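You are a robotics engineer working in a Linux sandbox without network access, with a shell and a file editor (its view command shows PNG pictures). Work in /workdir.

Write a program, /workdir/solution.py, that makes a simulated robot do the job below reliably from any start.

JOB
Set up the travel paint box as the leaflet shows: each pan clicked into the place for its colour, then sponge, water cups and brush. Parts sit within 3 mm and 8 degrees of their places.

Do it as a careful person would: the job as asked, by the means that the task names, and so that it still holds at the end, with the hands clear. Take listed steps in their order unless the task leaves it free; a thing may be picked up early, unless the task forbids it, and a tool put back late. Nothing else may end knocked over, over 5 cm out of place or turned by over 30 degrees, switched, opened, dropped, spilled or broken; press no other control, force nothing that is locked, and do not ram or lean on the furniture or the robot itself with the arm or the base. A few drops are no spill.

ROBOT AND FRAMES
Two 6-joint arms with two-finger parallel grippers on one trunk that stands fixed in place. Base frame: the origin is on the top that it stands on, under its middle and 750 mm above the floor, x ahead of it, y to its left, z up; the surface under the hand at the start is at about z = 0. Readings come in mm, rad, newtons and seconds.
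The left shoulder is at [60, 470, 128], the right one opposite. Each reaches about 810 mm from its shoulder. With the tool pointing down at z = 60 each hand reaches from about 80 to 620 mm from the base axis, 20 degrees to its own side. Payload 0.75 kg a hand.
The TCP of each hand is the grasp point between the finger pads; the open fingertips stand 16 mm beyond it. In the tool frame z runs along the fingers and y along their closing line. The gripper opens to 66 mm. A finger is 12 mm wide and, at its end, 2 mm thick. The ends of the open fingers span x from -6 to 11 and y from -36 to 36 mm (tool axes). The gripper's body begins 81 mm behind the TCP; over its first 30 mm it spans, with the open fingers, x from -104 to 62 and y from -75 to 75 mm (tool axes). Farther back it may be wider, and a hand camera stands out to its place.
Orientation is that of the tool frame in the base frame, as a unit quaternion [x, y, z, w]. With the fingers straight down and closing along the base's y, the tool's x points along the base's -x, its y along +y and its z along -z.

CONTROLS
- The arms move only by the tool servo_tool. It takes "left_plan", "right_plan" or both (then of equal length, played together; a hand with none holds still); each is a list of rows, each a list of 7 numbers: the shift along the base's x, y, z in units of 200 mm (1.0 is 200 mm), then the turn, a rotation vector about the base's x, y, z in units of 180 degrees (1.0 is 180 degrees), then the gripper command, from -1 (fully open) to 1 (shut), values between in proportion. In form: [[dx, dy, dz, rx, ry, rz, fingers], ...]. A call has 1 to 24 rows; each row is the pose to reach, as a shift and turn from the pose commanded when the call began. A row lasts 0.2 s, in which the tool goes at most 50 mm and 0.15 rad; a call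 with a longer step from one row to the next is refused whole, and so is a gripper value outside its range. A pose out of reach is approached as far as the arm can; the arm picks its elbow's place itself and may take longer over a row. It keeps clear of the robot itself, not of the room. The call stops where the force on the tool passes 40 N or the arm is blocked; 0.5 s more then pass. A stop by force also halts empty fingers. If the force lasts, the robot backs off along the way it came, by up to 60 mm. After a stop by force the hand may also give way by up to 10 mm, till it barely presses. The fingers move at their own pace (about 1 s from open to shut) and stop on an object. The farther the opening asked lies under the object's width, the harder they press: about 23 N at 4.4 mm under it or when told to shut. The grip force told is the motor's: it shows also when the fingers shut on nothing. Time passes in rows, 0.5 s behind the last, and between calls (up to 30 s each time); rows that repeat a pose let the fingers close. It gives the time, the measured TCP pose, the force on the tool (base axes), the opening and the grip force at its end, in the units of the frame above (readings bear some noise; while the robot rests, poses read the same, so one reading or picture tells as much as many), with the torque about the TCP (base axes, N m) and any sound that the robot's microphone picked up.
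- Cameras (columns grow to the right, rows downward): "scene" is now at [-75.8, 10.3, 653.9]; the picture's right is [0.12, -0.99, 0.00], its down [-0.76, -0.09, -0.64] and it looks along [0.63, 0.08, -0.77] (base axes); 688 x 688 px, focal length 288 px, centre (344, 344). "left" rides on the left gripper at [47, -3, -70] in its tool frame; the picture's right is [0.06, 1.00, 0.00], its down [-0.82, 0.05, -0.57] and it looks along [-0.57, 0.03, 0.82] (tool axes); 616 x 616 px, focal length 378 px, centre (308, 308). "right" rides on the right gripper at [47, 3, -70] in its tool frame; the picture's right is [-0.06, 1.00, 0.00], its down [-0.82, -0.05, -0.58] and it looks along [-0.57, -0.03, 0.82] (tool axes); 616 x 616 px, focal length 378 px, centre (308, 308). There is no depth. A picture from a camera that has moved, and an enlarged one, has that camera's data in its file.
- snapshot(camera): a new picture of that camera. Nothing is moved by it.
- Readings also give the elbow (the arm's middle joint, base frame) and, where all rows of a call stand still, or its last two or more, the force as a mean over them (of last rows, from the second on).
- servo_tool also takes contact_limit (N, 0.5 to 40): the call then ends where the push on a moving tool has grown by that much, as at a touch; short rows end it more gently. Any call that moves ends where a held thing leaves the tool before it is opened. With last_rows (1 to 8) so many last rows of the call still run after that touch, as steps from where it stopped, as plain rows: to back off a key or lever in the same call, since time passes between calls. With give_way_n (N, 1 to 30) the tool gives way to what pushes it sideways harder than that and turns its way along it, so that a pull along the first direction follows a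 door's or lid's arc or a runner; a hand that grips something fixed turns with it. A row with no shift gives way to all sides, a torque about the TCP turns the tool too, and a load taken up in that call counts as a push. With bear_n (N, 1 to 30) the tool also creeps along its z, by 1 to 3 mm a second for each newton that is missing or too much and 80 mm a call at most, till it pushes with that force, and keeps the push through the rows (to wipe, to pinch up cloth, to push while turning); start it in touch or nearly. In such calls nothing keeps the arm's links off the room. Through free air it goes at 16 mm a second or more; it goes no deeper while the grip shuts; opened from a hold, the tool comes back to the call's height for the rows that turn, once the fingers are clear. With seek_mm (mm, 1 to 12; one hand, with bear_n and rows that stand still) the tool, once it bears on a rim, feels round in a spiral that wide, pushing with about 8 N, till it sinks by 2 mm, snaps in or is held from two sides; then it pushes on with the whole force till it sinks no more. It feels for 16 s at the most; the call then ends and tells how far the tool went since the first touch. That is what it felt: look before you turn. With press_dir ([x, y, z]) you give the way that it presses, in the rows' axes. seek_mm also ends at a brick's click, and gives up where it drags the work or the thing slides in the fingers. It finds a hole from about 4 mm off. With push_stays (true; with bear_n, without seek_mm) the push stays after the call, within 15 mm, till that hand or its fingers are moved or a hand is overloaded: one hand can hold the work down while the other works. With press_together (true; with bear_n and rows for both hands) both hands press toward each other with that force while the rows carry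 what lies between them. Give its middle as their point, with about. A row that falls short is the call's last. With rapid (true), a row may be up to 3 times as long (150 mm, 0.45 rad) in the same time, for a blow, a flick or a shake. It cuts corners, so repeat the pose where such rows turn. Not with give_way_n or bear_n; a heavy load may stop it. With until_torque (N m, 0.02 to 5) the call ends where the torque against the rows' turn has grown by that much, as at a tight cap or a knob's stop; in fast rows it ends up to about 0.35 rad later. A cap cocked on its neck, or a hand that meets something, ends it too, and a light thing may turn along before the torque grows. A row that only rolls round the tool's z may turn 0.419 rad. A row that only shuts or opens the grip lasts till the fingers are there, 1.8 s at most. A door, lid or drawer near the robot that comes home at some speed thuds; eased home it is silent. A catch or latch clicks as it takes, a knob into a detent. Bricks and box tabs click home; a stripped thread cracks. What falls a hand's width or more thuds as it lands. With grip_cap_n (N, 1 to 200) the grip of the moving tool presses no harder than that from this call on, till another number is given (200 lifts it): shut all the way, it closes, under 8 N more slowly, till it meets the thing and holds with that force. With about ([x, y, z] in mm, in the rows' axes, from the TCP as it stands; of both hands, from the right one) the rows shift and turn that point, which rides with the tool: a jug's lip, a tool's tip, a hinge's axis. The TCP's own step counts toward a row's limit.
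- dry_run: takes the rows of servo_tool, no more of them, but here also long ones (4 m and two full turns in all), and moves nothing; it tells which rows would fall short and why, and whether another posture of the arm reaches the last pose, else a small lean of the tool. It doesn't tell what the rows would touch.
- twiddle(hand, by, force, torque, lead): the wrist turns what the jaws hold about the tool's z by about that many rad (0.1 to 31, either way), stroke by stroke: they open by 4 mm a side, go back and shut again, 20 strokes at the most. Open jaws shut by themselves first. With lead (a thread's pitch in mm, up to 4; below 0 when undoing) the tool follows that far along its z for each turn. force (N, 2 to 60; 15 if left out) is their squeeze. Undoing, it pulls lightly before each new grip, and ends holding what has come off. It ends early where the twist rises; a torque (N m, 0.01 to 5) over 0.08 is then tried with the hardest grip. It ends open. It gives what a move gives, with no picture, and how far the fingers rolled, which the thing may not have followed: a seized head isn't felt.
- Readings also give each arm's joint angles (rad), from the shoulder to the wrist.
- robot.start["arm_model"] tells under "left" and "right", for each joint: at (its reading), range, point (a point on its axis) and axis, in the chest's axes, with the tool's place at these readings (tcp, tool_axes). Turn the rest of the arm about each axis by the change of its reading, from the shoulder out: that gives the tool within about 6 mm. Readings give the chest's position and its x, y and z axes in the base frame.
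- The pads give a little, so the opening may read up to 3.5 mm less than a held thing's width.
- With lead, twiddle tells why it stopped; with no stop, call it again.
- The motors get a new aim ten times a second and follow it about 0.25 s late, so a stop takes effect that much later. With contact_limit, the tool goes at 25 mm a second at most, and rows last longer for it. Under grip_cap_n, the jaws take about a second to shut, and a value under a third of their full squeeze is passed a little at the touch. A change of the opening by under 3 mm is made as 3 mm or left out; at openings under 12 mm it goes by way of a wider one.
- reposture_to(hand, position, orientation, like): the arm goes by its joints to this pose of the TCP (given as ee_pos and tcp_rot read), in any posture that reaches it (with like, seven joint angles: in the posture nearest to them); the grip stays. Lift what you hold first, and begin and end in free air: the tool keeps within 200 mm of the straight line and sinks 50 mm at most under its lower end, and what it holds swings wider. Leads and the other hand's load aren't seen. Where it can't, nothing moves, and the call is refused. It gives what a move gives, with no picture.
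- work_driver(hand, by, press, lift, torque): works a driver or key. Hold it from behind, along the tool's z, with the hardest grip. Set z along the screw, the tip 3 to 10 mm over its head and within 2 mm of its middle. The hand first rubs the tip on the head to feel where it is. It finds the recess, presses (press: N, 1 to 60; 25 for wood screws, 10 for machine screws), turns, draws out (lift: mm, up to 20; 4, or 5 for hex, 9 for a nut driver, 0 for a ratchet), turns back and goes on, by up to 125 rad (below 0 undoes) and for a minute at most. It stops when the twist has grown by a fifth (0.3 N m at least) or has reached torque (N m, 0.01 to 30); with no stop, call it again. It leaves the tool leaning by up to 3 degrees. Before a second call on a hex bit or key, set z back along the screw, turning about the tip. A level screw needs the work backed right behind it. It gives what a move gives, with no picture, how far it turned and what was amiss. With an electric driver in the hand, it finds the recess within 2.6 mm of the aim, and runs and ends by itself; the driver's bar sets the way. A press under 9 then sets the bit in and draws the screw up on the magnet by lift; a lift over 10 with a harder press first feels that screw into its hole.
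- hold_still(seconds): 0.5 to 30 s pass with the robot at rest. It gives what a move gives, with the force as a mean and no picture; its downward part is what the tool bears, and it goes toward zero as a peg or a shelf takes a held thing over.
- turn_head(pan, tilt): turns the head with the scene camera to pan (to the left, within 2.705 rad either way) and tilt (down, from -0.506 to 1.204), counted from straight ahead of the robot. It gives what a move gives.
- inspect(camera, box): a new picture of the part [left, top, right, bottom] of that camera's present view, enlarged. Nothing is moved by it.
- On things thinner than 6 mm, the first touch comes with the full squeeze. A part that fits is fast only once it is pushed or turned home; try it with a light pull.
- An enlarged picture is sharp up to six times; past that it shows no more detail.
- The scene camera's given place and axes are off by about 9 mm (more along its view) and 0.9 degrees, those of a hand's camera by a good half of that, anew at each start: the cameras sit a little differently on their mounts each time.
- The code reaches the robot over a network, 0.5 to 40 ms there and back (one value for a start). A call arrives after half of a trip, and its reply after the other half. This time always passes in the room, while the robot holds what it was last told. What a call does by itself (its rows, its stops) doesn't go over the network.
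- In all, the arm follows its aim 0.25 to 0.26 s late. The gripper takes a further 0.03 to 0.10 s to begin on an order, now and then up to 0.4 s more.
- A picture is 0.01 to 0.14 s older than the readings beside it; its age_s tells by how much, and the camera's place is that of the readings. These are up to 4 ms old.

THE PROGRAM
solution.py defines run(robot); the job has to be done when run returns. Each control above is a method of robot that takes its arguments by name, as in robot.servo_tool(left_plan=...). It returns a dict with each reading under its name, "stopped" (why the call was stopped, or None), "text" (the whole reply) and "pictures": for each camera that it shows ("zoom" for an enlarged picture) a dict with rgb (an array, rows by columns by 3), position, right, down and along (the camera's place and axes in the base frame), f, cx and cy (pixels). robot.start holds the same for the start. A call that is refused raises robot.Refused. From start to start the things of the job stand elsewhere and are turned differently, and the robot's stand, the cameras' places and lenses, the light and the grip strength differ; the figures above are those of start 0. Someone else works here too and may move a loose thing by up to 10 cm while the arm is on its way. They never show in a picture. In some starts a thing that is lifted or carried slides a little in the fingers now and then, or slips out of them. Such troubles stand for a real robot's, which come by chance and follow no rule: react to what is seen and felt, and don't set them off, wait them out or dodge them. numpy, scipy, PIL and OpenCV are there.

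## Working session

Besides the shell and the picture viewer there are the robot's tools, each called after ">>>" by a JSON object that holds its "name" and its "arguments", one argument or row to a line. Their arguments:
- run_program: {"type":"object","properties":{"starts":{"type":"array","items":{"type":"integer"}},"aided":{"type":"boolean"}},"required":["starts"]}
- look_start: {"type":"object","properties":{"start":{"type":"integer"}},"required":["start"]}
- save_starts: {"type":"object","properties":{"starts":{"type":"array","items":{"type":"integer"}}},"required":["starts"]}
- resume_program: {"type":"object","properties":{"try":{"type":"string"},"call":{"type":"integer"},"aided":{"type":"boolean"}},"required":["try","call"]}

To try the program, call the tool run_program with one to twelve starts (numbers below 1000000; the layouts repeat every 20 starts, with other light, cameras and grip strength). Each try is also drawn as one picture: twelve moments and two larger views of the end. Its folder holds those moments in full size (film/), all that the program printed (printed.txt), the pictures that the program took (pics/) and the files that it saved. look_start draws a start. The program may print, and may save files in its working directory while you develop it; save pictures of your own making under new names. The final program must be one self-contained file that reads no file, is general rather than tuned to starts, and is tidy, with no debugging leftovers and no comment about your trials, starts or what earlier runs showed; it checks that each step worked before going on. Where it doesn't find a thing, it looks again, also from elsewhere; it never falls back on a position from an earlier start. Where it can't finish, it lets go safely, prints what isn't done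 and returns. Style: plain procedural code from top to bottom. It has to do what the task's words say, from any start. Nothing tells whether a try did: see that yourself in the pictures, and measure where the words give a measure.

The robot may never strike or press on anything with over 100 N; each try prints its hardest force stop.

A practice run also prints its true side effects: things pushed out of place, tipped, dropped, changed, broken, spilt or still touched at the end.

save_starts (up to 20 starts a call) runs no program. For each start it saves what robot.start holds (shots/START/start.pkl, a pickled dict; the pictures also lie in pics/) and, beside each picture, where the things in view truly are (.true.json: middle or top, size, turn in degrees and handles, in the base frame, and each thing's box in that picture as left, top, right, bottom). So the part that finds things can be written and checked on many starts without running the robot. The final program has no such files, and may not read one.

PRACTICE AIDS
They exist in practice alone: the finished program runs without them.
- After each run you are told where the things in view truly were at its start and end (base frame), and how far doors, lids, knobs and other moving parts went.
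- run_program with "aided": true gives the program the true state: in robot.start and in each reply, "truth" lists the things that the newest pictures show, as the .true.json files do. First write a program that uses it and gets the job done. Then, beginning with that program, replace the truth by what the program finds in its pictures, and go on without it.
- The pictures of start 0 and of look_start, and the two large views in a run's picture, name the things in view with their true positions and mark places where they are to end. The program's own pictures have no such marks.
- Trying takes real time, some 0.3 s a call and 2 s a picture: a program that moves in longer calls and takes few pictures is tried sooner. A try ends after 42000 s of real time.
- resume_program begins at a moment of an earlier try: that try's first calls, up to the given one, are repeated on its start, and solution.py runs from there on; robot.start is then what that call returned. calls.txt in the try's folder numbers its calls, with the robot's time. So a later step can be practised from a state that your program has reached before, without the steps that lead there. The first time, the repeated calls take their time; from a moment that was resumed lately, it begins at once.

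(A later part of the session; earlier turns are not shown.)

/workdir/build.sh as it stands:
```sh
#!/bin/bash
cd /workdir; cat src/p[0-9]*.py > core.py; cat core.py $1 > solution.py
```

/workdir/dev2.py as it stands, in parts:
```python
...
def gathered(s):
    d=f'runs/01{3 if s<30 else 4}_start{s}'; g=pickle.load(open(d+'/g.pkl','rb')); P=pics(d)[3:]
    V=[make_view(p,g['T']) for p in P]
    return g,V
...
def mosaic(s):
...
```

```bash
cd /workdir && cat src/p6_world.py src/p7_seeing.py src/p8_planning.py
```

```text
# ---------------------------------------------------------------- the kit and its surroundings

BOARD_LEVEL = 13.0
BOARD = ((-102, -311, -18), (400, 311, -5))
LEAFLET = solid([(226 + d + 152 * t, y, -5 + 263 * t) for d in (0, 8) for y in (-213, 213) for t in (0, 1)])

# In the box's frame: board and leaflet; floor and lid; battens; walls; sponge and cup holders; brush rests.
KIT = [solid(corners(*BOARD)), LEAFLET] + [solid(corners((x0, y0, -5), (x1, y1, top))) for x0, x1, y0, y1, top in (
    (-61, 61, -120, 120, 0), (60, 188, -120, 120, 3),
    (-70, -62, -90, 90, 3), (-40, 40, 120, 129, 3), (-40, 40, -129, -120, 3),
    (-61.7, -59.3, -120, 120, 10), (59.3, 64, -120, 120, 10), (-61, 61, 117.7, 120, 10), (-61, 61, -120, -117.7, 10),
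    (-41, 41, 84, 106, 3.3), (-47, 47, -113, -73, 2.6),
    (-8, 8, -5.1, 0.1, 7), (-8, 8, -59.8, -54.6, 7), (165, 183, -222, -213, 5.7), (165, 183, -277, -268, 5.7))]
PRONGS = [solid(corners((x0, y0, -5), (x1, y1, top))) for x0, x1, y0, y1, top in (
    (-8, 8, -5.1, 0.1, 12), (-8, 8, -59.8, -54.6, 12), (165, 183, -222, -213, 13), (165, 183, -277, -268, 13))]

# In the base frame: the mast, the arms' bases and the wall behind the table.
ROBOT = [solid(prism(52, 0, 60)), solid(np.vstack([prism(35, 0, 90), prism(30, 500, 550) - (130, 0, 0)]))] + [
    solid(prism(radius, 0, top) + (60, y, 0)) for y in (470, -470) for radius, top in ((108, 22), (72, 170))]
WALL = solid(corners((690, -900, 0), (900, 900, 900)))

# The leaflet's steps: the back row, then the front row, each listed from right to left.
ROWS = (("purple", "pink", "red", "orange", "yellow", "white"), ("black", "grey", "brown", "green", "teal", "blue"))

# Red, green and blue of each part, as shares of those of the box.
COLOURS = {"white": (1.22, 1.19, 1.11), "yellow": (1.16, 0.95, 0.13), "orange": (1.11, 0.55, 0.17),
           "red": (0.92, 0.22, 0.19), "pink": (1.16, 0.6, 0.76), "purple": (0.49, 0.3, 0.69),
           "blue": (0.22, 0.38, 0.83), "teal": (0.2, 0.67, 0.67), "green": (0.32, 0.65, 0.23),
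           "brown": (0.52, 0.32, 0.22), "grey": (0.61, 0.63, 0.63), "black": (0.23, 0.23, 0.22),
           "sponge": (1.09, 0.92, 0.21), "back cup": (0.59, 0.83, 1.0), "front cup": (0.59, 0.83, 1.0),
           "brush": (0.53, 0.34, 0.29)}

# Of each kind: its edge models, its coloured patches, the corners of its hull, the turns that leave
# it looking the same, the turns to try when seeking it and the grain (mm) of that search.
KINDS = {
    "pan": {"models": [pan_model(False), pan_model(True)],
            "patches": block_patches((19, 30, 12), (EX, -EX, EY, -EY, EZ)),
            "hull": corners((-9.5, -15, -6), (9.5, 15, 6)), "same": spins(2),
            "turns": turn_grid(14), "grain": 1.6},
    "sponge": {"models": [sponge_model()],
               "patches": block_patches((16, 76, 20), (EX, -EX, EY, -EY, EZ, -EZ)),
               "hull": corners((-8, -38, -10), (8, 38, 10)), "same": spins(2) + [R @ DOWN for R in spins(2)],
               "turns": np.array([R for R in turn_grid(18) if R[2, 2] > -0.1]), "grain": 2.6},
    "cup": {"models": [cup_model()],
            "patches": round_patches([(17, -7, 1, 0), (17, 0, 1, 0), (17, 7, 1, 0), (16.4, 13.85, 0, 1), (9, -13.85, 0, -1)]),
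            "hull": prism(17.6, -13.85, 13.85), "same": spins(18),
            "turns": turn_grid(1, 10), "grain": 1.6},
    "brush": {"models": [brush_model()],
              "patches": round_patches([(4, z, 1, 0) for z in (-45, -20, 10)]),
              "hull": prism(4.3, -71, 71, 8), "same": spins(24),
              "turns": np.array([R @ turn(a * EY) for R in spins(120) for a in (1.42, 1.57, 1.72)]), "grain": 3.0},
}
for shape in KINDS.values():
    shape["solid"] = solid(shape["hull"])
    outline = shape["models"][0][shape["models"][0][:, 15] == OUTLINE, :3]
    shape["skin"] = np.random.default_rng(0).permutation(outline)[:200]


def list_things():
    """The parts in the order of the leaflet, each with its place in the box's frame."""
    across = turn(np.pi / 2 * EZ)
    places = [("pan", colour, pose(across, (x, -53.2 + 23 * i, 3.0)))
              for row, x in zip(ROWS, (27.2, -27.2)) for i, colour in enumerate(row)]
    places += [("sponge", "sponge", pose(across, (0, 95, 7))),
               ("cup", "back cup", pose(p=(27.2, -93.35, 10.85))), ("cup", "front cup", pose(p=(-27.2, -93.35, 10.85))),
               ("brush", "brush", pose(turn(-np.pi / 2 * EX), (0, 3, 11.2)))]
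    return [{"kind": kind, "name": name, "place": place, "T": None, "done": False} for kind, name, place in places]


def hull_of(thing, grow=0.0):
    return moved_solid(thing["T"], KINDS[thing["kind"]]["solid"] - (0, 0, 0, grow))


def supports(cell):
    """What a thing may lie on: the table first, then the board, the box and the leaflet."""
    return [np.array([[0, 0, 1.0, 0]])] + [moved_solid(cell["box"], planes) for planes in KIT]


def fixed_solids(cell):
    return supports(cell) + [moved_solid(cell["box"], planes) for planes in PRONGS] + ROBOT + [WALL]


def other_solids(cell, thing=None, grow=0.0):
    return [hull_of(other, grow) for other in cell["things"] if other is not thing and other["T"] is not None]


def solids_near(solids, X, reach):
    """The table, and those of the other solids that come within reach of the points X."""
    middle = X.mean(0)
    reach += np.linalg.norm(X - middle, axis=1).max()
    return solids[:1] + [planes for planes in solids[1:] if clearance(planes, middle) < reach]


def least_clearance(solids, X):
    return np.min([clearance(planes, X).min(-1) for planes in solids], 0)


def on_board(cell, X, margin=0.0):
    local = apply(inverse(cell["box"]), X)[..., :2]
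    return ((local > np.array(BOARD[0][:2]) + margin) & (local < np.array(BOARD[1][:2]) - margin)).all(-1)


def ground(cell, X):
    return np.where(on_board(cell, X), BOARD_LEVEL, 0.0)


def squared(kind, T):
    """A round thing's pose, spun about its axis so that its x axis is level."""
    x = np.cross(EZ, T[:3, 2])
    if kind not in ("cup", "brush") or np.linalg.norm(x) < 0.1:
        return T
    return pose(np.c_[unit(x), np.cross(T[:3, 2], unit(x)), T[:3, 2]], T[:3, 3])


# ---------------------------------------------------------------- finding the parts

FREE = (10, 10, 10, 0.4, 0.4, 0.4)
RESTING = (10, 10, 1.0, 0.015, 0.015, 0.4)


def merit(fit):
    return (fit[1] - 0.4) * fit[2]


def fit_kind(view, kind, T, reaches, spread):
    """The best fit from T on; a pan is also tried as the white one and the other way up."""
    models = KINDS[kind]["models"]
    fit = fit_model(view, models[0], T, reaches, spread=spread)
    if kind != "pan":
        return fit
    return max([fit] + [fit_model(view, model, start @ pose(R), reaches[-3:], spread=spread)
                        for model, R, start in ((models[1], None, T), (models[0], DOWN, fit[0]), (models[1], DOWN, T))],
               key=merit)


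def levelled(kind, T):
    """T turned by the least angle that lets such a thing lie flat."""
    up = T[2, :3]
    ways = np.array([EZ, unit(up * (1, 1, 0))]) if kind in ("cup", "brush") else np.eye(3)
    way = ways[np.argmax(np.abs(ways @ up))]
    way = T[:3, :3] @ way * np.sign(way @ up)
    return pose(turn(unit(np.cross(way, EZ)) * np.arccos(min(way[2], 1))) @ T[:3, :3], T[:3, 3])


def come_to_rest(solids, view, kind, T):
    """T moved along the line of sight to where the thing touches what lies under it."""
    way = T[:3, 3] - view["T"][:3, 3]
    doubt = 0.025 * np.linalg.norm(way)
    steps = np.arange(-40, 40, 0.7)
    X = apply(T, KINDS[kind]["skin"]) + steps[:, None, None] * unit(way)
    solids = solids_near(solids, X[len(X) // 2], 42)
    gap, lower = least_clearance(solids, X), least_clearance(solids, X - 2 * EZ)
    misfit = np.minimum(gap, 0) ** 2 + np.maximum(lower + 2, 0) ** 2 + (steps / doubt) ** 2
    return shifted(T, unit(way) * steps[np.argmin(misfit)])


def seek_kind(view, solids, kind, centre, radius, guesses=()):
    """The best pose of such a thing within radius of centre, as seen, and how well it fits.

    Lying flat is likelier than leaning, the more so where there is nothing to lean on."""
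    model, turns, grain = KINDS[kind]["models"][0], KINDS[kind]["turns"], KINDS[kind]["grain"]
    reaches = grain * np.array([2, 1.2, 0.7, 0.4])
    flat = turns[np.abs(turns[:, 2]).max(1) > 0.995]
    leaning = [fit_model(view, model, T, reaches[:3], spread=FREE)
               for T in propose(view, model, turns, centre, radius, grain, 8) + list(guesses)]
    leaning = [fit_kind(view, kind, fit[0], reaches[1:], FREE) for fit in sorted(leaning, key=merit)[-3:]]
    fits = []
    for T in propose(view, model, flat, centre, radius, grain, 4) + [fit[0] for fit in leaning] + list(guesses):
        T = come_to_rest(solids, view, kind, levelled(kind, T))
        fits.append(fit_kind(view, kind, T, reaches, RESTING))
    for T, share, length in leaning:
        X = apply(come_to_rest(solids, view, kind, T), KINDS[kind]["skin"])
        propped = least_clearance(solids, X[X[:, 2] > X[:, 2].min() + 4]) < 3
        fits.append((T, share, length * (0.85 if propped else 0.5)))
    return max(fits, key=merit)


def white_of(cell, view):
    """The colour in which the view shows the bare inside of the box's lid."""
    X = apply(cell["box"], [(x, y, -2) for x in range(80, 180, 12) for y in range(-105, -64, 8)])
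    return np.median(sample(view["rgb"], project(view, X)), 0)


def colour_of(view, kind, T):
    """The colour of a thing, less the shade on its steep faces."""
    patches = KINDS[kind]["patches"]
    X, normals = apply(T, patches[:, :3]), patches[:, 3:] @ T[:3, :3].T
    shown = np.clip((unit(view["T"][:3, 3] - X) * normals).sum(1) - 0.2, 1e-6, 1) * (1.1 + normals[:, 2]) ** 2
    shown *= in_sight(view, X) + 1e-6
    rgb = sample(view["rgb"], project(view, X)) / (0.62 + 0.38 * np.clip(normals[:, 2:], 0, 1))
    order = np.argsort(rgb, 0)
    middle = np.argmax(np.cumsum(shown[order], 0) > shown.sum() / 2, 0)
    return np.take_along_axis(rgb, order, 0)[middle, range(3)] / view["white"]


def colour_misfit(rgb, thing):
    """How far colours are from that of the thing; some shade or glare counts little."""
    shade, glare = (a.reshape(-1, 1) for a in np.meshgrid(np.arange(-0.6, 0.31, 0.1), (0, 0.1, 0.2, 0.3)))
    looks = np.log(np.exp(shade) * COLOURS[thing["name"]] + glare + 0.06)
    return (np.linalg.norm(np.log(rgb[..., None, :] + 0.06) - looks, axis=-1) + (0.4 * np.abs(shade) + glare).T).min(-1)


def busy_spots(view):
    """Where the view has edges in more than one direction: the places, and how much so, busiest first."""
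    shrink = min(1.0, 1.15 * view["T"][2, 3] / view["f"])
    small = cv2.resize(view["rgb"], None, fx=shrink, fy=shrink, interpolation=cv2.INTER_AREA)
    small = cv2.GaussianBlur(np.log(small + 20), (0, 0), 0.8)
    gx, gy = cv2.Sobel(small, cv2.CV_32F, 1, 0), cv2.Sobel(small, cv2.CV_32F, 0, 1)
    power = (gx ** 2 + gy ** 2).sum(2)
    xx, xy, yy = (cv2.GaussianBlur((a * b).sum(2) / (power + 0.4), (0, 0), 7)
                  for a, b in ((gx, gx), (gx, gy), (gy, gy)))
    busy = (xx + yy) / 2 - np.hypot((xx - yy) / 2, xy)
    rows, columns = np.nonzero((busy == cv2.dilate(busy, np.ones((15, 15)))) & (busy > 0.07))
    order = np.argsort(-busy[rows, columns])
    return on_level(view, (np.c_[columns, rows][order] + 0.5) / shrink - 0.5, 20.0), busy[rows, columns][order]


def over_box(cell, X):
    local = apply(inverse(cell["box"]), X)
    return (np.abs(local[..., 0] - 62) < 136) & (np.abs(local[..., 1]) < 132)


def sight_things(cell, view, wanted):
    """All that looks like one of the wanted things, the best fit first, and the busy spots left over."""
    solids = supports(cell) + [hull_of(thing) for thing in cell["things"] if thing["done"]]
    known = [hull_of(thing, 5) for thing in cell["things"] if thing["T"] is not None]
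    spots, busy = busy_spots(view)
    open_air = least_clearance(ROBOT, spots[:, None]) > 8
    open_air &= in_sight(view, spots + 12 * EZ) & (spots[:, 0] > 20) & (np.abs(spots[:, 1] - cell["box"][1, 3]) < 470)
    open_air &= (spots[:, 0] < 660) & (~over_box(cell, spots) | ("bare" in cell))
    sightings, around = [], np.array([(x, y, 0) for x in range(-14, 15, 4) for y in range(-14, 15, 4)])
    for spot in spots[open_air]:
        if any(hides(planes, view["T"][:3, 3], spot[None] - 15 * EZ)[0] for planes in known):
            continue
        nearby = sample(view["rgb"], project(view, spot + around)) / view["white"]
        for kind in sorted({thing["kind"] for thing in wanted if np.sort(colour_misfit(nearby, thing))[2] < 0.22}):
            T, share, length = seek_kind(view, solids, kind, spot, np.abs(KINDS[kind]["hull"]).max() + 5)
            T = come_to_rest(solids, view, kind, T)
            colour = colour_of(view, kind, T)
            misfit = min(colour_misfit(colour, thing) for thing in wanted if thing["kind"] == kind)
            is_box = "bare" in cell and over_box(cell, T[:3, 3]) and np.abs(colour - colour_of(cell["bare"], kind, T)).max() < 0.12
            if share > 0.55 and merit((T, share, length)) > 32 and misfit < 0.5 and not is_box:
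                sightings.append({"kind": kind, "T": T, "colour": colour, "merit": merit((T, share, length))})
                if sightings[-1]["merit"] > 60:
                    known.append(hull_of(sightings[-1], 3))
    kept = []
    for sighting in sorted(sightings, key=lambda sighting: -sighting["merit"]):
        core = apply(sighting["T"], 0.5 * KINDS[sighting["kind"]]["skin"])
        if all(clearance(hull_of(other), core).min() > 0 for other in kept):
            kept.append(sighting)
    return kept, spots[open_air & (busy > 0.12)]


def identify(cell, view):
    """Gives a pose to each thing that lacks one and that the view shows; returns the busy spots."""
    wanted = [thing for thing in cell["things"] if thing["T"] is None]
    sightings, spots = sight_things(cell, view, wanted)
    costs = np.full((len(wanted), len(sightings) + len(wanted)), 0.6)
    for i, thing in enumerate(wanted):
        for j, sighting in enumerate(sightings):
            same_kind = sighting["kind"] == thing["kind"]
            costs[i, j] = colour_misfit(sighting["colour"], thing) + 6 / (sighting["merit"] - 20) if same_kind else 9
    for i, j in zip(*linear_sum_assignment(costs)):
        if j < len(sightings):
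            wanted[i]["T"] = sightings[j]["T"]
    return spots


# ---------------------------------------------------------------- planning grasps and ways

STEP_COST = 6.0
LOOK_HEIGHT = 35.0


def grasp_family(closing, width, points, depth=0.0, angles=range(0, 360, 10)):
    """Grasps that close along an axis of a thing, from all round it: tool pose, width, opening and cost.

    The fingertips lie by depth beyond one of the points; the first point is the best."""
    start = EY if closing[2] else EZ
    rows = []
    for angle in np.radians(angles):
        z = turn(angle * closing) @ start
        R = np.c_[np.cross(closing, z), closing, z]
        for point in np.array(points, float):
            cost = (np.linalg.norm(point - points[0]) / np.abs(np.subtract(points, points[0])).max()) ** 2
            T = pose(R, point + depth * z - R @ TIP)
            rows += [(T, width, width + 13, cost), (T, width, width + 7, cost + 0.8)]
    return rows


GRASPS = {kind: dict(zip(("T", "width", "opening", "cost"), map(np.array, zip(*rows)))) for kind, rows in {
    "pan": grasp_family(EY, 30, [(x, 0, z) for z in (0.5, 3, -2.5) for x in (0, 3, -3, 5.8, -5.8)])
    + grasp_family(EX, 19, [(0, y, z) for z in (0.5, 3, -2.5) for y in (0, 8, -8)])
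    + [row for way in (EZ, -EZ) for row in grasp_family(way, 12, [(0, 0, 0), (5, 0, 0), (-5, 0, 0)])],
    "sponge": grasp_family(EX, 16, [(0, y, 0) for y in (0, 13, -13, 26, -26)], -1.5)
    + grasp_family(EZ, 20, [(0, y, 0) for y in (0, 13, -13, 26, -26)], -0.5),
    "cup": grasp_family(EX, 34, [(0, 0, 5), (0, 0, -1)], 3),
    "brush": grasp_family(EX, 8.5, [(0, 0, z) for z in (-32, -22, -42, 12)], 2.5, range(55, 126, 5)),
}.items()}

# The ways in which a thing may be laid down between two grasps.
RESTS = {"pan": [np.eye(3), turn(np.pi / 2 * EY)], "sponge": [np.eye(3), turn(np.pi / 2 * EX)],
         "cup": [np.eye(3), turn(np.pi / 2 * EX)], "brush": [turn(np.pi / 2 * EX)]}


def room_for(solids, tools, gaps):
    """How clear of the solids the hand is in each of these poses, beyond what its far parts need."""
    local = HAND[:, :3] + np.multiply.outer(np.broadcast_to(gaps, len(tools)) / 2, HAND[:, 3:] * EY)
    X = local @ tools[:, :3, :3].transpose(0, 2, 1) + tools[:, None, :3, 3]
    needed = np.interp(HAND[:, 2], (-240, -60, 0, 16), (15, 5, 1, 0))
    room = np.full(len(tools), np.inf)
    for part in (HAND[:, 2] > -10, (HAND[:, 2] <= -10) & (HAND[:, 2] > -55), HAND[:, 2] <= -55):
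        points = np.ascontiguousarray(X[:, part])
        span = corners(points.min((0, 1)) - 35, points.max((0, 1)) + 35)
        for planes in solids:
            if (span @ planes[:, :3].T + planes[:, 3]).min(0).max() < 0:
                room = np.minimum(room, (clearance(planes, points) - needed[part]).min(1))
    return room


def strain(cell, hand, tools):
    """What these tool poses cost the arm; infinite where it can't take them."""
    q = backward(hand, tools) - cell[hand]["errors"][:6]
    cost = (np.maximum(1.3 - q[:, 2], 0) / 0.35) ** 2 + (np.maximum(0.8 - q[:, 4], 0) / 0.3) ** 2
    cost += (np.maximum(q[:, 2] - 2.5, 0) / 0.25) ** 2 + (q[:, 3] / 1.5) ** 2 + (q[:, 5] / 5) ** 2
    return np.where(((q > LOWEST + 0.1) & (q < HIGHEST - 0.1)).all(1), cost, np.inf)


def grasp_costs(cell, kind, T, solids, lean=0.5, near=None):
    """For each hand and grasp of a thing at T: the cost, and the pose equal to T in which it is so low.

    A tool that leans by lean costs one, and so does one far from the pose near."""
    grasps = GRASPS[kind]
    equals = T @ np.array([pose(R) for R in KINDS[kind]["same"]])
    tools = equals[:, None] @ grasps["T"]
    tilt, roll = np.arccos(np.clip(-tools[..., 2, 2], -1, 1)), tools[..., 2, 1]
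    chosen = np.nonzero((tilt < 2.5 * lean) & (np.abs(roll) < 0.6))
    costs = np.full((2,) + tilt.shape, np.inf)
    if len(chosen[0]):
        tools = tools[chosen]
        room = room_for(solids, tools, grasps["opening"][chosen[1]])
        cost = (tilt[chosen] / lean) ** 2 + (roll[chosen] / 0.3) ** 2 + (np.maximum(3 - room, 0) / 1.3) ** 2
        cost += np.where(room < -0.5, np.inf, 0)
        if near is not None:
            cost += 0.3 * np.minimum(np.abs(tools - near)[:, :3, :3].sum((1, 2)), 3)
        for i, hand in enumerate(SIDE):
            costs[i][chosen] = cost + np.maximum(strain(cell, hand, tools), strain(cell, hand, shifted(tools, 45 * EZ)))
    return costs.min(1), equals[costs.argmin(1)]


def free_spots(cell, thing, solids):
    """Poses in which the thing can lie free on the table or on the board."""
    shape, poses = KINDS[thing["kind"]], []
    spots = [(-160, y) for y in range(-280, 281, 70)] + [(x, y) for x in (-40, 50) for y in (-250, -180, 180, 250)]
    for spot in apply(cell["box"], np.c_[spots, np.zeros(len(spots))]):
        level = BOARD_LEVEL if on_board(cell, spot) else 0.0
        for rest in RESTS[thing["kind"]]:
            count = len([R for R in shape["same"] if np.allclose(rest @ R @ rest.T @ EZ, EZ)])
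            for yaw in spins(12)[:max(1, 12 // count)]:
                T = pose(yaw @ rest, (*spot[:2], level - (shape["hull"] @ rest[2]).min()))
                if least_clearance(solids, apply(shifted(T, 12 * EZ), shape["skin"]) + 0) > 11.5:
                    poses.append(T)
    return poses


def plan_move(cell, thing, aside=False, near=None):
    """The first move on the cheapest way to the thing's place, perhaps by way of free spots; or None.

    With aside, the thing is only taken to a free spot."""
    kind, grasps = thing["kind"], GRASPS[thing["kind"]]
    for clutter in (cell["clutter"], []):
        solids = fixed_solids(cell) + other_solids(cell, thing) + clutter
        start, start_poses = grasp_costs(cell, kind, thing["T"], solids, near=near)
        goals = [grasp_costs(cell, kind, cell["box"] @ thing["place"], solids, lean=0.27)]
        values = np.array([np.inf if aside else 0.0])
        if (start + goals[0][0] + grasps["cost"] + values[0]).min() > STEP_COST + 2:
            goals += [grasp_costs(cell, kind, T, solids) for T in free_spots(cell, thing, solids)]
            values = np.r_[values, np.full(len(goals) - 1, np.inf)]
        tables = np.array([table for table, _ in goals])
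        onward = tables[0] + grasps["cost"]
        for _ in range(3):
            values[1:] = (tables[1:] + onward).min((1, 2)) + STEP_COST
            onward = np.minimum(onward, (tables + values[:, None, None]).min(0) + grasps["cost"])
        totals = start + tables + values[:, None, None] + grasps["cost"]
        goal, i, g = np.unravel_index(np.argmin(totals), totals.shape)
        if totals.min() < np.inf:
            return {"hand": list(SIDE)[i], "tool": start_poses[i, g] @ grasps["T"][g], "held": inverse(grasps["T"][g]),
                    "width": grasps["width"][g], "opening": grasps["opening"][g], "goal": goals[goal][1][i, g],
                    "final": goal == 0, "cost": totals.min()}
    return None


def above(tool, height):
    """The tool pose raised by height, square to its fingers' closing line so that they touch nothing."""
    return shifted(tool, height * unit(EZ - tool[2, 1] * tool[:3, 1]))


def raised_angles(cell, hand, T, height):
    """Angles for T raised to at least this height, drawn in towards the shoulder as far as that needs."""
    inward = unit(np.array([60, 470 * SIDE[hand], 0]) - T[:3, 3] * (1, 1, 0))
    tries = (angles_for(cell, hand, shifted(T, max(height - T[2, 3], 0) * EZ + d * inward)) for d in range(0, 99, 12))
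    return next((q for q in tries if q is not None), None)


def travel(cell, hand, goal, thing=None, held=None):
    """Takes the tool, and the thing that it may hold, to the pose goal on a way that is clear."""
    solids = fixed_solids(cell) + other_solids(cell, thing) + cell["clutter"]
    gap, ways = max(gap_of(cell, hand), 33 * (1 - cell[hand]["grip"])), []
    start, end = read_angles(cell, hand), angles_for(cell, hand, goal)
    for height in (0, 85, 120, 170, 230):
        up, down = (raised_angles(cell, hand, T, height) for T in (true_pose(cell, hand), goal))
        if up is None or down is None or end is None:
            continue
        hub = angles_for(cell, hand, pose(DOWN, (280, 150 * SIDE[hand], max(height, 140))))
        for stations in ([up, down], [up, np.r_[hub[:5], (up[5] + down[5]) / 2], down]):
            across = [q for a, b in zip(stations, stations[1:]) for q in straight(hand, a, b, 40)]
            tools = np.array([forward(hand, q + cell[hand]["errors"][:6])[0] for q in [up] + across])
            room = room_for(solids, tools, gap).min()
            if thing is not None:
                skin = apply(held, KINDS[thing["kind"]]["skin"])
                room = min(room, least_clearance(solids, np.vstack([apply(T, skin) for T in tools])))
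            path = straight(hand, start, up, 22) + [up] + across + [down] + straight(hand, down, end, 22)
            ways.append((min(room, 20) - 0.05 * len(path), path))
    return bool(ways) and follow(cell, hand, max(ways, key=lambda way: way[0])[1], hold=3)
```

```bash
cd /workdir && cat devhook.py devsetup.py dev.py dev2.py t_plan.py t_surv.py exp_gather.py; cat exp.py | head -80; ls runs shots | head -80
```

```text
import pickle, time
LOG=[]
def send(cell, control, **arguments):
    reply = getattr(cell["robot"], control)(**arguments)
    cell["reply"] = reply
    d={k:v for k,v in reply.items() if k!='pictures'}; d.update(control=control,args=arguments,tag=cell.get('tag'),aim={h:cell[h]['aim'].copy() for h in SIDE}); LOG.append(d)
    return reply
_take_picture=take_picture
def take_picture(cell,camera,box=None):
    p=_take_picture(cell,camera,box)
    LOG.append(dict(control='picture',camera=camera,box=box,tag=cell.get('tag'),age=p.get('age_s'),
        T=None if camera=='scene' else true_pose(cell,camera)@mount(cell,camera),tool=None if camera=='scene' else true_pose(cell,camera),
        gap=None if camera=='scene' else cell['reply'][camera+'_finger_gap'],boxpose=cell.get('box')))
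    return p
def save(cell=None):
    pickle.dump(LOG,open('log.pkl','wb'))
    if cell: pickle.dump({k:v for k,v in cell.items() if k not in('robot','reply')},open('cell.pkl','wb'))
np.set_printoptions(linewidth=200,suppress=True,precision=2)
def set_up(robot):
    cell=dict(robot=robot,reply=robot.start,sightings=[])
    for h in SIDE:
        cell[h]=dict(aim=read_pose(cell,h),grip=-1.,ways=np.zeros(6),errors=np.zeros(18))
        cell[h]['mount']=inverse(read_pose(cell,h))@camera_pose(robot.start['pictures'][h])
    return cell
def park(cell,h):
    move_to(cell,h,pose(DOWN,[300,540*SIDE[h],280]))
def begin(robot,hands=('left',)):
    cell=set_up(robot)
    for h in SIDE:
        park(cell,h); set_aim(cell,h,pose(DOWN,[300,540*SIDE[h],280]))
    p=take_picture(cell,'scene'); v=make_view(p,camera_pose(p))
    u=project(v,np.array([292,60,18.])); p=take_picture(cell,'scene',np.r_[u-110,u+110]); v=make_view(p,camera_pose(p))
    B=find_box(v,pose(p=(292,60,18)),130,.1)
    cell['box']=cell['box_guess']=pose(turn(turn_vector(B[:3,:3])[2]*EZ),np.r_[B[:2,3],18])
    for h in hands:
        ok=calibrate(cell,h); park(cell,h)
        print(h,ok,len(cell['sightings']),cell[h]['errors']*np.r_[[57]*6,[1000]*6,1,1,1,57,57,57])
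    m=solve_errors(cell)
    print('box',difference(cell['box'],pose())*[1,1,1,57,57,57],'rms',np.sqrt((m[36:]**2).mean()),np.abs(m[36:]).max())
    return cell
def D(A,B): return difference(A,B)*[1,1,1,57.3,57.3,57.3]
def tell(cell,h,what):
    r=cell['reply']; extra=[l for l in r['text'].split('\n') if not l.startswith(('left_','right_','time','chest','head','left joints','right joints'))]
    print('  ',what,'F',r[h+'_wrist_force'],'gap',r[h+'_finger_gap'],r[h+'_finger_force'],extra)
import numpy as np, cv2, json, glob, pickle, os
np.set_printoptions(linewidth=200,suppress=True,precision=2)
def loadpic(fn):
    p=json.load(open(fn[:-4]+'.json'))
    for k in ('position','right','down','along'): p[k]=np.array(p[k])
    p['rgb']=cv2.imread(fn)[:,:,::-1].copy(); p['fn']=fn
    return p
def pics(d,pat='*'): return [loadpic(f) for f in sorted(glob.glob(f'{d}/pics/{pat}.png'),key=lambda f:(int(os.path.basename(f).split('_')[0]),f))]
def show(ims,cols=3,size=None,fn='/tmp/v.png'):
    ims=[cv2.resize(i,(size,size),interpolation=cv2.INTER_AREA) if size else i for i in ims]
    H=max(i.shape[0] for i in ims);W=max(i.shape[1] for i in ims)
    cols=min(cols,len(ims)); rows=(len(ims)+cols-1)//cols
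    M=np.zeros((rows*H,cols*W,3),np.uint8)
    for k,i in enumerate(ims):
        if i.ndim==2: i=np.dstack([i]*3)
        M[k//cols*H:k//cols*H+i.shape[0],k%cols*W:k%cols*W+i.shape[1]]=i
    cv2.imwrite(fn,M[:,:,::-1])
from scipy.spatial.transform import Rotation as Rot
def camT(p):
    T=np.eye(4); T[:3,:3]=Rot.from_matrix(np.c_[p['right'],p['down'],p['along']]).as_matrix(); T[:3,3]=p['position']; return T
def proj(p,T,X):
    c=(X-T[:3,3])@T[:3,:3]; return c[...,:2]/c[...,2:]*p['f']+[p['cx']-.5,p['cy']-.5]
def rect(p,T,z,x0,x1,y0,y1,s):
    xs=np.arange(x1,x0,-1/s); ys=np.arange(y1,y0,-1/s)
    X=np.stack(np.broadcast_arrays(xs[:,None],ys[None,:],z),-1).astype(float)
    u=proj(p,T,X).astype(np.float32)
    return cv2.remap(p['rgb'],u[...,0],u[...,1],cv2.INTER_CUBIC)
from dev import loadpic,pics,show,glob,pickle,json,os
from core import *
def overlay(view,items,scale=1,crop=None):
    im=np.uint8(view['rgb']).copy()
    if scale!=1: im=cv2.resize(im,None,fx=scale,fy=scale,interpolation=cv2.INTER_CUBIC)
    for model,T,col in items:
        m=model[facing(model,apply(inverse(T),view['T'][:3,3]))]
        if not len(m): continue
        X=apply(T,m[:,:3]); X=X[in_sight(view,X)]
        for u in project(view,X): cv2.circle(im,tuple(int(a) for a in np.round(((u+.5)*scale-.5)*8)),9,col,-1,cv2.LINE_AA,3)
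    if crop is not None:
        X,w=crop; u=(project(view,np.array(X,float))*scale); r=w*scale*view['f']/np.linalg.norm(X-view['T'][:3,3])
        im=cv2.getRectSubPix(im,(int(2*r),int(2*r)),(float(u[0]),float(u[1])))
    return im
def logged(d):
    L=[l for l in pickle.load(open(d+'/log.pkl','rb')) if l['pics']]
    return list(zip(L,pics(d)[3:]))
def shots(d):
    L=[l for l in pickle.load(open(d+'/log.pkl','rb')) if l['control']=='picture']
    return list(zip(L,pics(d)[3:]))
def topview(v,T,z,x0,x1,y0,y1,s,grid=None):
    xs=np.arange(x1,x0,-1/s); ys=np.arange(y1,y0,-1/s)
    X=np.stack(np.broadcast_arrays(xs[:,None],ys[None,:],z),-1).astype(float)
    im=np.uint8(sample(v['rgb'],project(v,apply(T,X))).clip(0,255))
    return ruled(im,x0,x1,y0,y1,s,grid) if grid else im
def ruled(im,x0,x1,y0,y1,s,grid):
    im=np.ascontiguousarray(im)
    for x in np.arange(np.ceil(x0/grid)*grid,x1,grid):
        r=int(round((x1-x)*s)); im[r:r+1,::4]=(255,0,0); cv2.putText(im,'%g'%x,(0,r),0,.4,(255,255,0),1)
    for y in np.arange(np.ceil(y0/grid)*grid,y1,grid):
        c=int(round((y1-y)*s)); im[::4,c:c+1]=(255,0,0); cv2.putText(im,'%g'%y,(c,12),0,.4,(255,255,0),1)
    return im
BOXY={0:90,1:140,3:90,8:-10}
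def scene_views(s):
    P=pics(f'runs/004_start{s}')[3:]
    v=make_view(P[4],camera_pose(P[4])); true=pose(p=(292,BOXY[s],18))
    B=find_box(v,true,40,.05); fix=true@inverse(B)
    return [make_view(p,fix@camera_pose(p)) for p in P],true,B
def gathered(s):
    d=f'runs/01{3 if s<30 else 4}_start{s}'; g=pickle.load(open(d+'/g.pkl','rb')); P=pics(d)[3:]
    V=[make_view(p,g['T']) for p in P]
    return g,V
def true_cell(s):
    g,V=gathered(s); y=min((90,140,-10),key=lambda y:abs(y-g['box'][1,3])); box=pose(p=(292.3,y,18))
    fix=box@inverse(g['box'])
    for v in V: v['T']=fix@v['T']
    return dict(box=box,things=list_things(),clutter=[]),g['truth'],V
def kind_of(t): return [k for k in KINDS if k in t['name']][0]
def mosaic(s):
    cell,truth,V=true_cell(s); tiles=V[3:11]; full=V[0]; k=full['f']*0+1750/full['f']
    ends=np.array([[(np.array(e)-v['c'])/v['f'] for e in ((0,0),v['rgb'].shape[1::-1])] for v in tiles])
    lo,hi=ends[:,0].min(0),ends[:,1].max(0); f=1750.; size=((hi-lo)*f).astype(int); c=-lo*f
    rgb=cv2.warpAffine(full['rgb'],np.c_[np.eye(2)*f/full['f'],c-full['c']*f/full['f']],tuple(size.tolist()),flags=cv2.INTER_CUBIC)
    for v in sorted(tiles,key=lambda v:v['f']):
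        M=np.c_[np.eye(2)*f/v['f'],c-v['c']*f/v['f']]
        m=cv2.warpAffine(np.ones(v['rgb'].shape[:2],np.float32),M,tuple(size.tolist()))>.999
        m=cv2.erode(np.uint8(m),np.ones((5,5)))>0
        rgb[m]=cv2.warpAffine(v['rgb'],M,tuple(size.tolist()),flags=cv2.INTER_CUBIC)[m]
    return cell,truth,dict(full,rgb=rgb.clip(0,255),f=f,c=c)
from dev2 import *
import time,sys
F=pickle.load(open('/tmp/fits20.pkl','rb'))+pickle.load(open('/tmp/fits30.pkl','rb'))
def cell_for(s):
    cell,truth,V=true_cell(s)
    for h in SIDE: cell[h]=dict(errors=np.zeros(18))
    for _,t,T,R,q,L in [f for f in F if f[0]==s]:
        th=[th for th in cell['things'] if th['T'] is None and (th['name']==t['name'].split()[0] or th['kind']!='pan' and th['kind'] in t['name'])][0]
        th['T']=squared(th['kind'],pose(R[:3,:3],t['centre'])); th['tilt']=t['tilt']
    B=cell['box']; cell['clutter']=[solid(apply(B,corners((5,-445,-18),(72,-355,10)))),solid(apply(B,corners((-95,-445,-18),(-25,-355,0))))]
    return cell
tl=lambda T:np.degrees(np.arccos(np.clip(-T[2,2],-1,1)))
if __name__=='__main__':
  for s in range(int(sys.argv[1]),int(sys.argv[2])):
    cell=cell_for(s); t0=time.time(); n=0; out=[]
    for th in cell['things']:
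        steps=[]; p0=th['T'][:3,3].round()
        for k in range(5):
            m=plan_move(cell,th)
            if m is None: steps.append('NONE'); break
            G=m['goal']@inverse(m['held']); n+=1
            steps.append('%s%d/%.0f>%.0f%s c%.0f'%(m['hand'][0],m['width'],tl(m['tool']),tl(G),'' if m['final'] else '@%.0f,%.0f'%tuple(m['goal'][:2,3]),m['cost'])); th['T']=m['goal']
            if m['final']: th['done']=True; break
        if len(steps)>1 or m is None or m['cost']>7: out.append('   %s %s t%d: %s'%(th['name'],p0[:2],th['tilt'],' | '.join(steps)))
    print(s,'moves',n,'%.0fs'%(time.time()-t0)); print('\n'.join(out),flush=True)
from dev2 import *
import time,sys,core
_st=core.sight_things
def st(*a):
    global SG; r=_st(*a); SG=r[0]; return r
core.sight_things=st
for s in range(int(sys.argv[1]),int(sys.argv[2])):
    cell,truth,v=mosaic(s); t0=time.time(); v['solids']=supports(cell)[1:3]+ROBOT; v['white']=white_of(cell,v)
    spots=identify(cell,v); msg=[]
    for th in cell['things']:
        c=[t for t in truth if th['name'].split()[-1]==t['name'].split()[0] or th['kind']!='pan' and th['kind'] in t['name']]
        if th['T'] is None: msg.append(th['name']+' MISSING'); continue
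        t=min(c,key=lambda t:np.linalg.norm(th['T'][:3,3]-t['centre'])); d=th['T'][:3,3]-t['centre']; tilt=np.degrees(np.arccos(th['T'][2,2]))
        if th['kind']=='sponge': tilt=min(tilt,180-tilt)
        if np.abs(d).max()>4.5 or th['kind']!='brush' and abs(tilt-t['tilt'])>9: msg.append('%s off %s tilt %.0f/%d'%(th['name'],d,tilt,t['tilt']))
    extra=[(x['kind'],x['T'][:2,3].round(),round(x['merit'])) for x in SG if not any(x['T'] is th['T'] for th in cell['things'])]
    print(s,'%.0fs'%(time.time()-t0),len(spots),msg,'extra',extra,'least merit %.0f'%min(x['merit'] for x in SG if any(x['T'] is th['T'] for th in cell['things'])),flush=True)
def run(robot):
    cell=set_up(robot)
    for h in SIDE: park(cell,h)
    p=take_picture(cell,'scene'); full=make_view(p,camera_pose(p))
    u=project(full,np.array([292,60,18.])); p=take_picture(cell,'scene',np.r_[u-110,u+110]); v=make_view(p,camera_pose(p))
    B=find_box(v,pose(p=(292,60,18)),130,.1)
    cell['box']=pose(turn(turn_vector(B[:3,:3])[2]*EZ),np.r_[B[:2,3],18])
    u=project(full,B[:3,3]+(40,0,0)); p=take_picture(cell,'scene',np.r_[u-62,u+62]); v=make_view(p,camera_pose(p))
    B,q,L=refit_box(v,B)
    cell['scene']=dict(full,T=cell['box']@inverse(B)@full['T'])
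    scene_tiles(cell)
    u=project(cell['scene'],apply(cell['box'],(265,-135,60))); take_picture(cell,'scene',np.r_[u-30,u+30])
    pickle.dump(dict(box=cell['box'],T=cell['scene']['T'],truth=robot.start['truth'],q=q),open('g.pkl','wb'))
PAN=pan_model(True)
def see_pan(view,T):
    far=np.linalg.norm(T[:3,3]-view['T'][:3,3])
    fits=[fit_model(view,PAN,P,(3.2,2,1.1,.6)) for P in propose(view,PAN,turn_grid(14),T[:3,3],12,1.6,10)+[T]]
    return max(fits,key=lambda f:(f[1]-.45)*f[2])
def run(robot):
    cell=begin(robot); h='left'
    pans=[t for t in robot.start['truth'] if 'pan' in t['name'] and t['tilt']==0 and t['centre'][1]>0 and t['centre'][0]<470]
    names='white yellow orange red pink purple blue teal green brown grey black'.split()
    slots=[(27.2 if i<6 else -27.2,61.8-23*(i%6)) for i in [names.index(t['name'].split()[0]) for t in pans]]
    for n,(t,(sx,sy)) in enumerate(zip(pans,slots)):
        cell['tag']=t['name']; print(t['name'],t['centre'],t['yaw'])
        P=pose(turn(np.radians(t['yaw'])*EZ),t['centre'])
        def grasp(P):
            c=[P@pose(turn(a*EZ)@DOWN,[0,0,1])@pose(p=(-4,0,-16)) for a in (0,np.pi)]
            c=[(abs(angles_for(cell,h,G)[5]),i) for i,G in enumerate(c) if angles_for(cell,h,G) is not None]
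            return P@pose(turn(min(c)[1]*np.pi*EZ)@DOWN,[0,0,1])@pose(p=(-4,0,-16))
        G=grasp(P); cell[h]['grip']=1-48/33
        move_to(cell,h,shifted(G,[0,0,70])); move_to(cell,h,shifted(G,[0,0,35]),pace=15,hold=3)
        v=hand_view(cell,h); P2,q,L=see_pan(v,P); print('   seen',D(P2,P),round(q,2))
        G=grasp(P2); move_to(cell,h,G,pace=10); print('   at',D(true_pose(cell,h),G)); 
        set_gap(cell,h,0); tell(cell,h,'shut'); inhand=inverse(true_pose(cell,h))@P2
        move_to(cell,h,shifted(G,[0,0,60]),pace=15); tell(cell,h,'lift')
        S=cell["box"]@pose(turn(np.pi/2*EZ),(sx,sy,3.))
        if (S@inverse(inhand))[1,0]<0: S=S@pose(turn(np.pi*EZ))
        move_to(cell,h,shifted(S@inverse(inhand),[0,0,50])); move_to(cell,h,shifted(S@inverse(inhand),[0,0,14]),pace=10,hold=3)
        v=hand_view(cell,h); tool=true_pose(cell,h)
        P3,q,L=fit_model(v,PAN,tool@inhand,(3,2,1,.6,.4)); print('   in hand',D(inverse(tool)@P3,inhand),round(q,2),(inverse(tool)@P3)[:3,3]); inhand=inverse(tool)@P3
        v['solids'].append(solid(apply(P3,corners((-9.5,-15,-6),(9.5,15,6)))))
        B,q,L=refit_box(v,cell['box']); print('   box',D(B,cell['box']),round(q,2))
        S=B@inverse(cell['box'])@S
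        S=S@pose(turn(np.pi/2*EZ)) if False else S
        def rel(): return D(inverse(S)@true_pose(cell,h)@inhand,pose())
        move_to(cell,h,shifted(S@inverse(inhand),[0,0,5]),pace=5); print('   above',rel())
        for k in range(6):
            move_to(cell,h,shifted(S@inverse(inhand),[0,0,1-4*k]),pace=3); tell(cell,h,'down %d'%k); print('       ',rel())
        if n%2==0:
            for z in (0,3,6,10):
                move_to(cell,h,shifted(S@inverse(inhand),[0,0,z]),pace=3); tell(cell,h,'pull %d'%z); print('       ',rel())
            move_to(cell,h,shifted(S@inverse(inhand),[0,0,-10]),pace=3); tell(cell,h,'again'); print('       ',rel())
        move_to(cell,h,S@inverse(inhand),pace=5); tell(cell,h,'relax')
        set_gap(cell,h,35); tell(cell,h,'open'); print('       ',rel())
        send(cell,'servo_tool',left_plan=[[0,0,z/200,0,0,0,cell[h]['grip']] for z in (15,30,50,80,110)])
        set_aim(cell,h,read_pose(cell,h)); v=hand_view(cell,h)
        B,q,L=refit_box(v,cell['box']); P4,q4,L=fit_model(v,PAN,S,(3,2,1,.6,.4)); print('   end',D(inverse(B)@P4,inverse(B)@S),(inverse(B)@P4)[:3,3],round(q4,2))
    park(cell,h); save(cell)
runs:
002_start1
003_start0
004_start0
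004_start1
004_start3
004_start8
005_start0
006_start0
007_start0
007_start19
008_start2
008_start9
009_start2
009_start9
010_start9
011_start2
012_start2
013_start20
013_start21
013_start22
013_start23
013_start24
013_start25
013_start26
013_start27
013_start28
013_start29
014_start30
014_start31
014_start32
014_start33
014_start34
014_start35
014_start36
014_start37
014_start38
014_start39

shots:
0
1
10
11
12
13
14
15
16
17
18
19
2
3
4
5
6
7
8
9
```

View /workdir/start0/pics/000_scene.png

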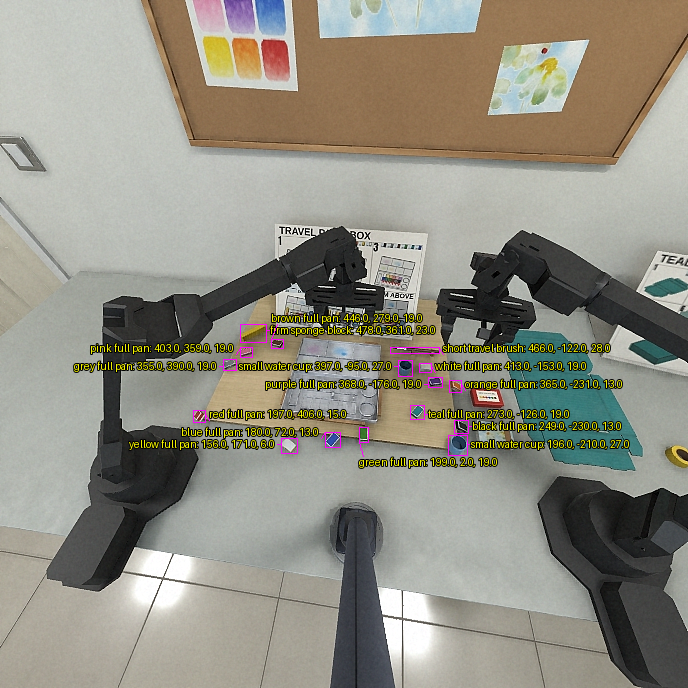

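```bash
cd /workdir && export OMP_NUM_THREADS=1 OPENBLAS_NUM_THREADS=1 && ./build.sh "" && ls runs/013_start20/pics | head -40 && python -c "
from dev2 import *
g,V=gathered(20)
print([(v['rgb'].shape,round(v['f'])) for v in V])
cell,truth,v=mosaic(20)
print(v['rgb'].shape)
im=np.uint8(v['rgb']); cv2.imwrite('/tmp/v.png',cv2.resize(im,None,fx=.6,fy=.6,interpolation=cv2.INTER_AREA)[:,:,::-1])
print(truth[:3])
"
```

```text
000_left.json
000_left.png
000_right.json
000_right.png
000_scene.json
000_scene.png
004_scene.json
004_scene.png
005_zoom.json
005_zoom.png
006_zoom.json
006_zoom.png
007_zoom.json
007_zoom.png
008_zoom.json
008_zoom.png
009_zoom.json
009_zoom.png
010_zoom.json
010_zoom.png
011_zoom.json
011_zoom.png
012_zoom.json
012_zoom.png
013_zoom.json
013_zoom.png
014_zoom.json
014_zoom.png
015_zoom.json
015_zoom.png
[((688, 688, 3), 319), ((688, 688, 3), 998), ((688, 688, 3), 1771), ((688, 688, 3), 1194), ((688, 688, 3), 1307), ((688, 688, 3), 1347), ((688, 688, 3), 1241), ((688, 688, 3), 1651), ((688, 688, 3), 1846), ((688, 688, 3), 1702), ((688, 688, 3), 1580), ((688, 688, 3), 3660)]
(1674, 2735, 3)
[{'name': 'firm sponge block', 'centre': [478.0, 361.0, 23.0], 'size': [16.0, 76.0, 20.0], 'yaw': -134.0, 'tilt': 0, 'foot_top_z': [13.0, 33.0]}, {'name': 'small water cup', 'centre': [397.0, -95.0, 27.0], 'size': [34.0, 34.0, 29.0], 'yaw': -90.0, 'tilt': 0, 'foot_top_z': [13.0, 42.0]}, {'name': 'small water cup', 'centre': [196.0, -210.0, 27.0], 'size': [34.0, 34.0, 29.0], 'yaw': 40.0, 'tilt': 0, 'foot_top_z': [13.0, 42.0]}]
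```

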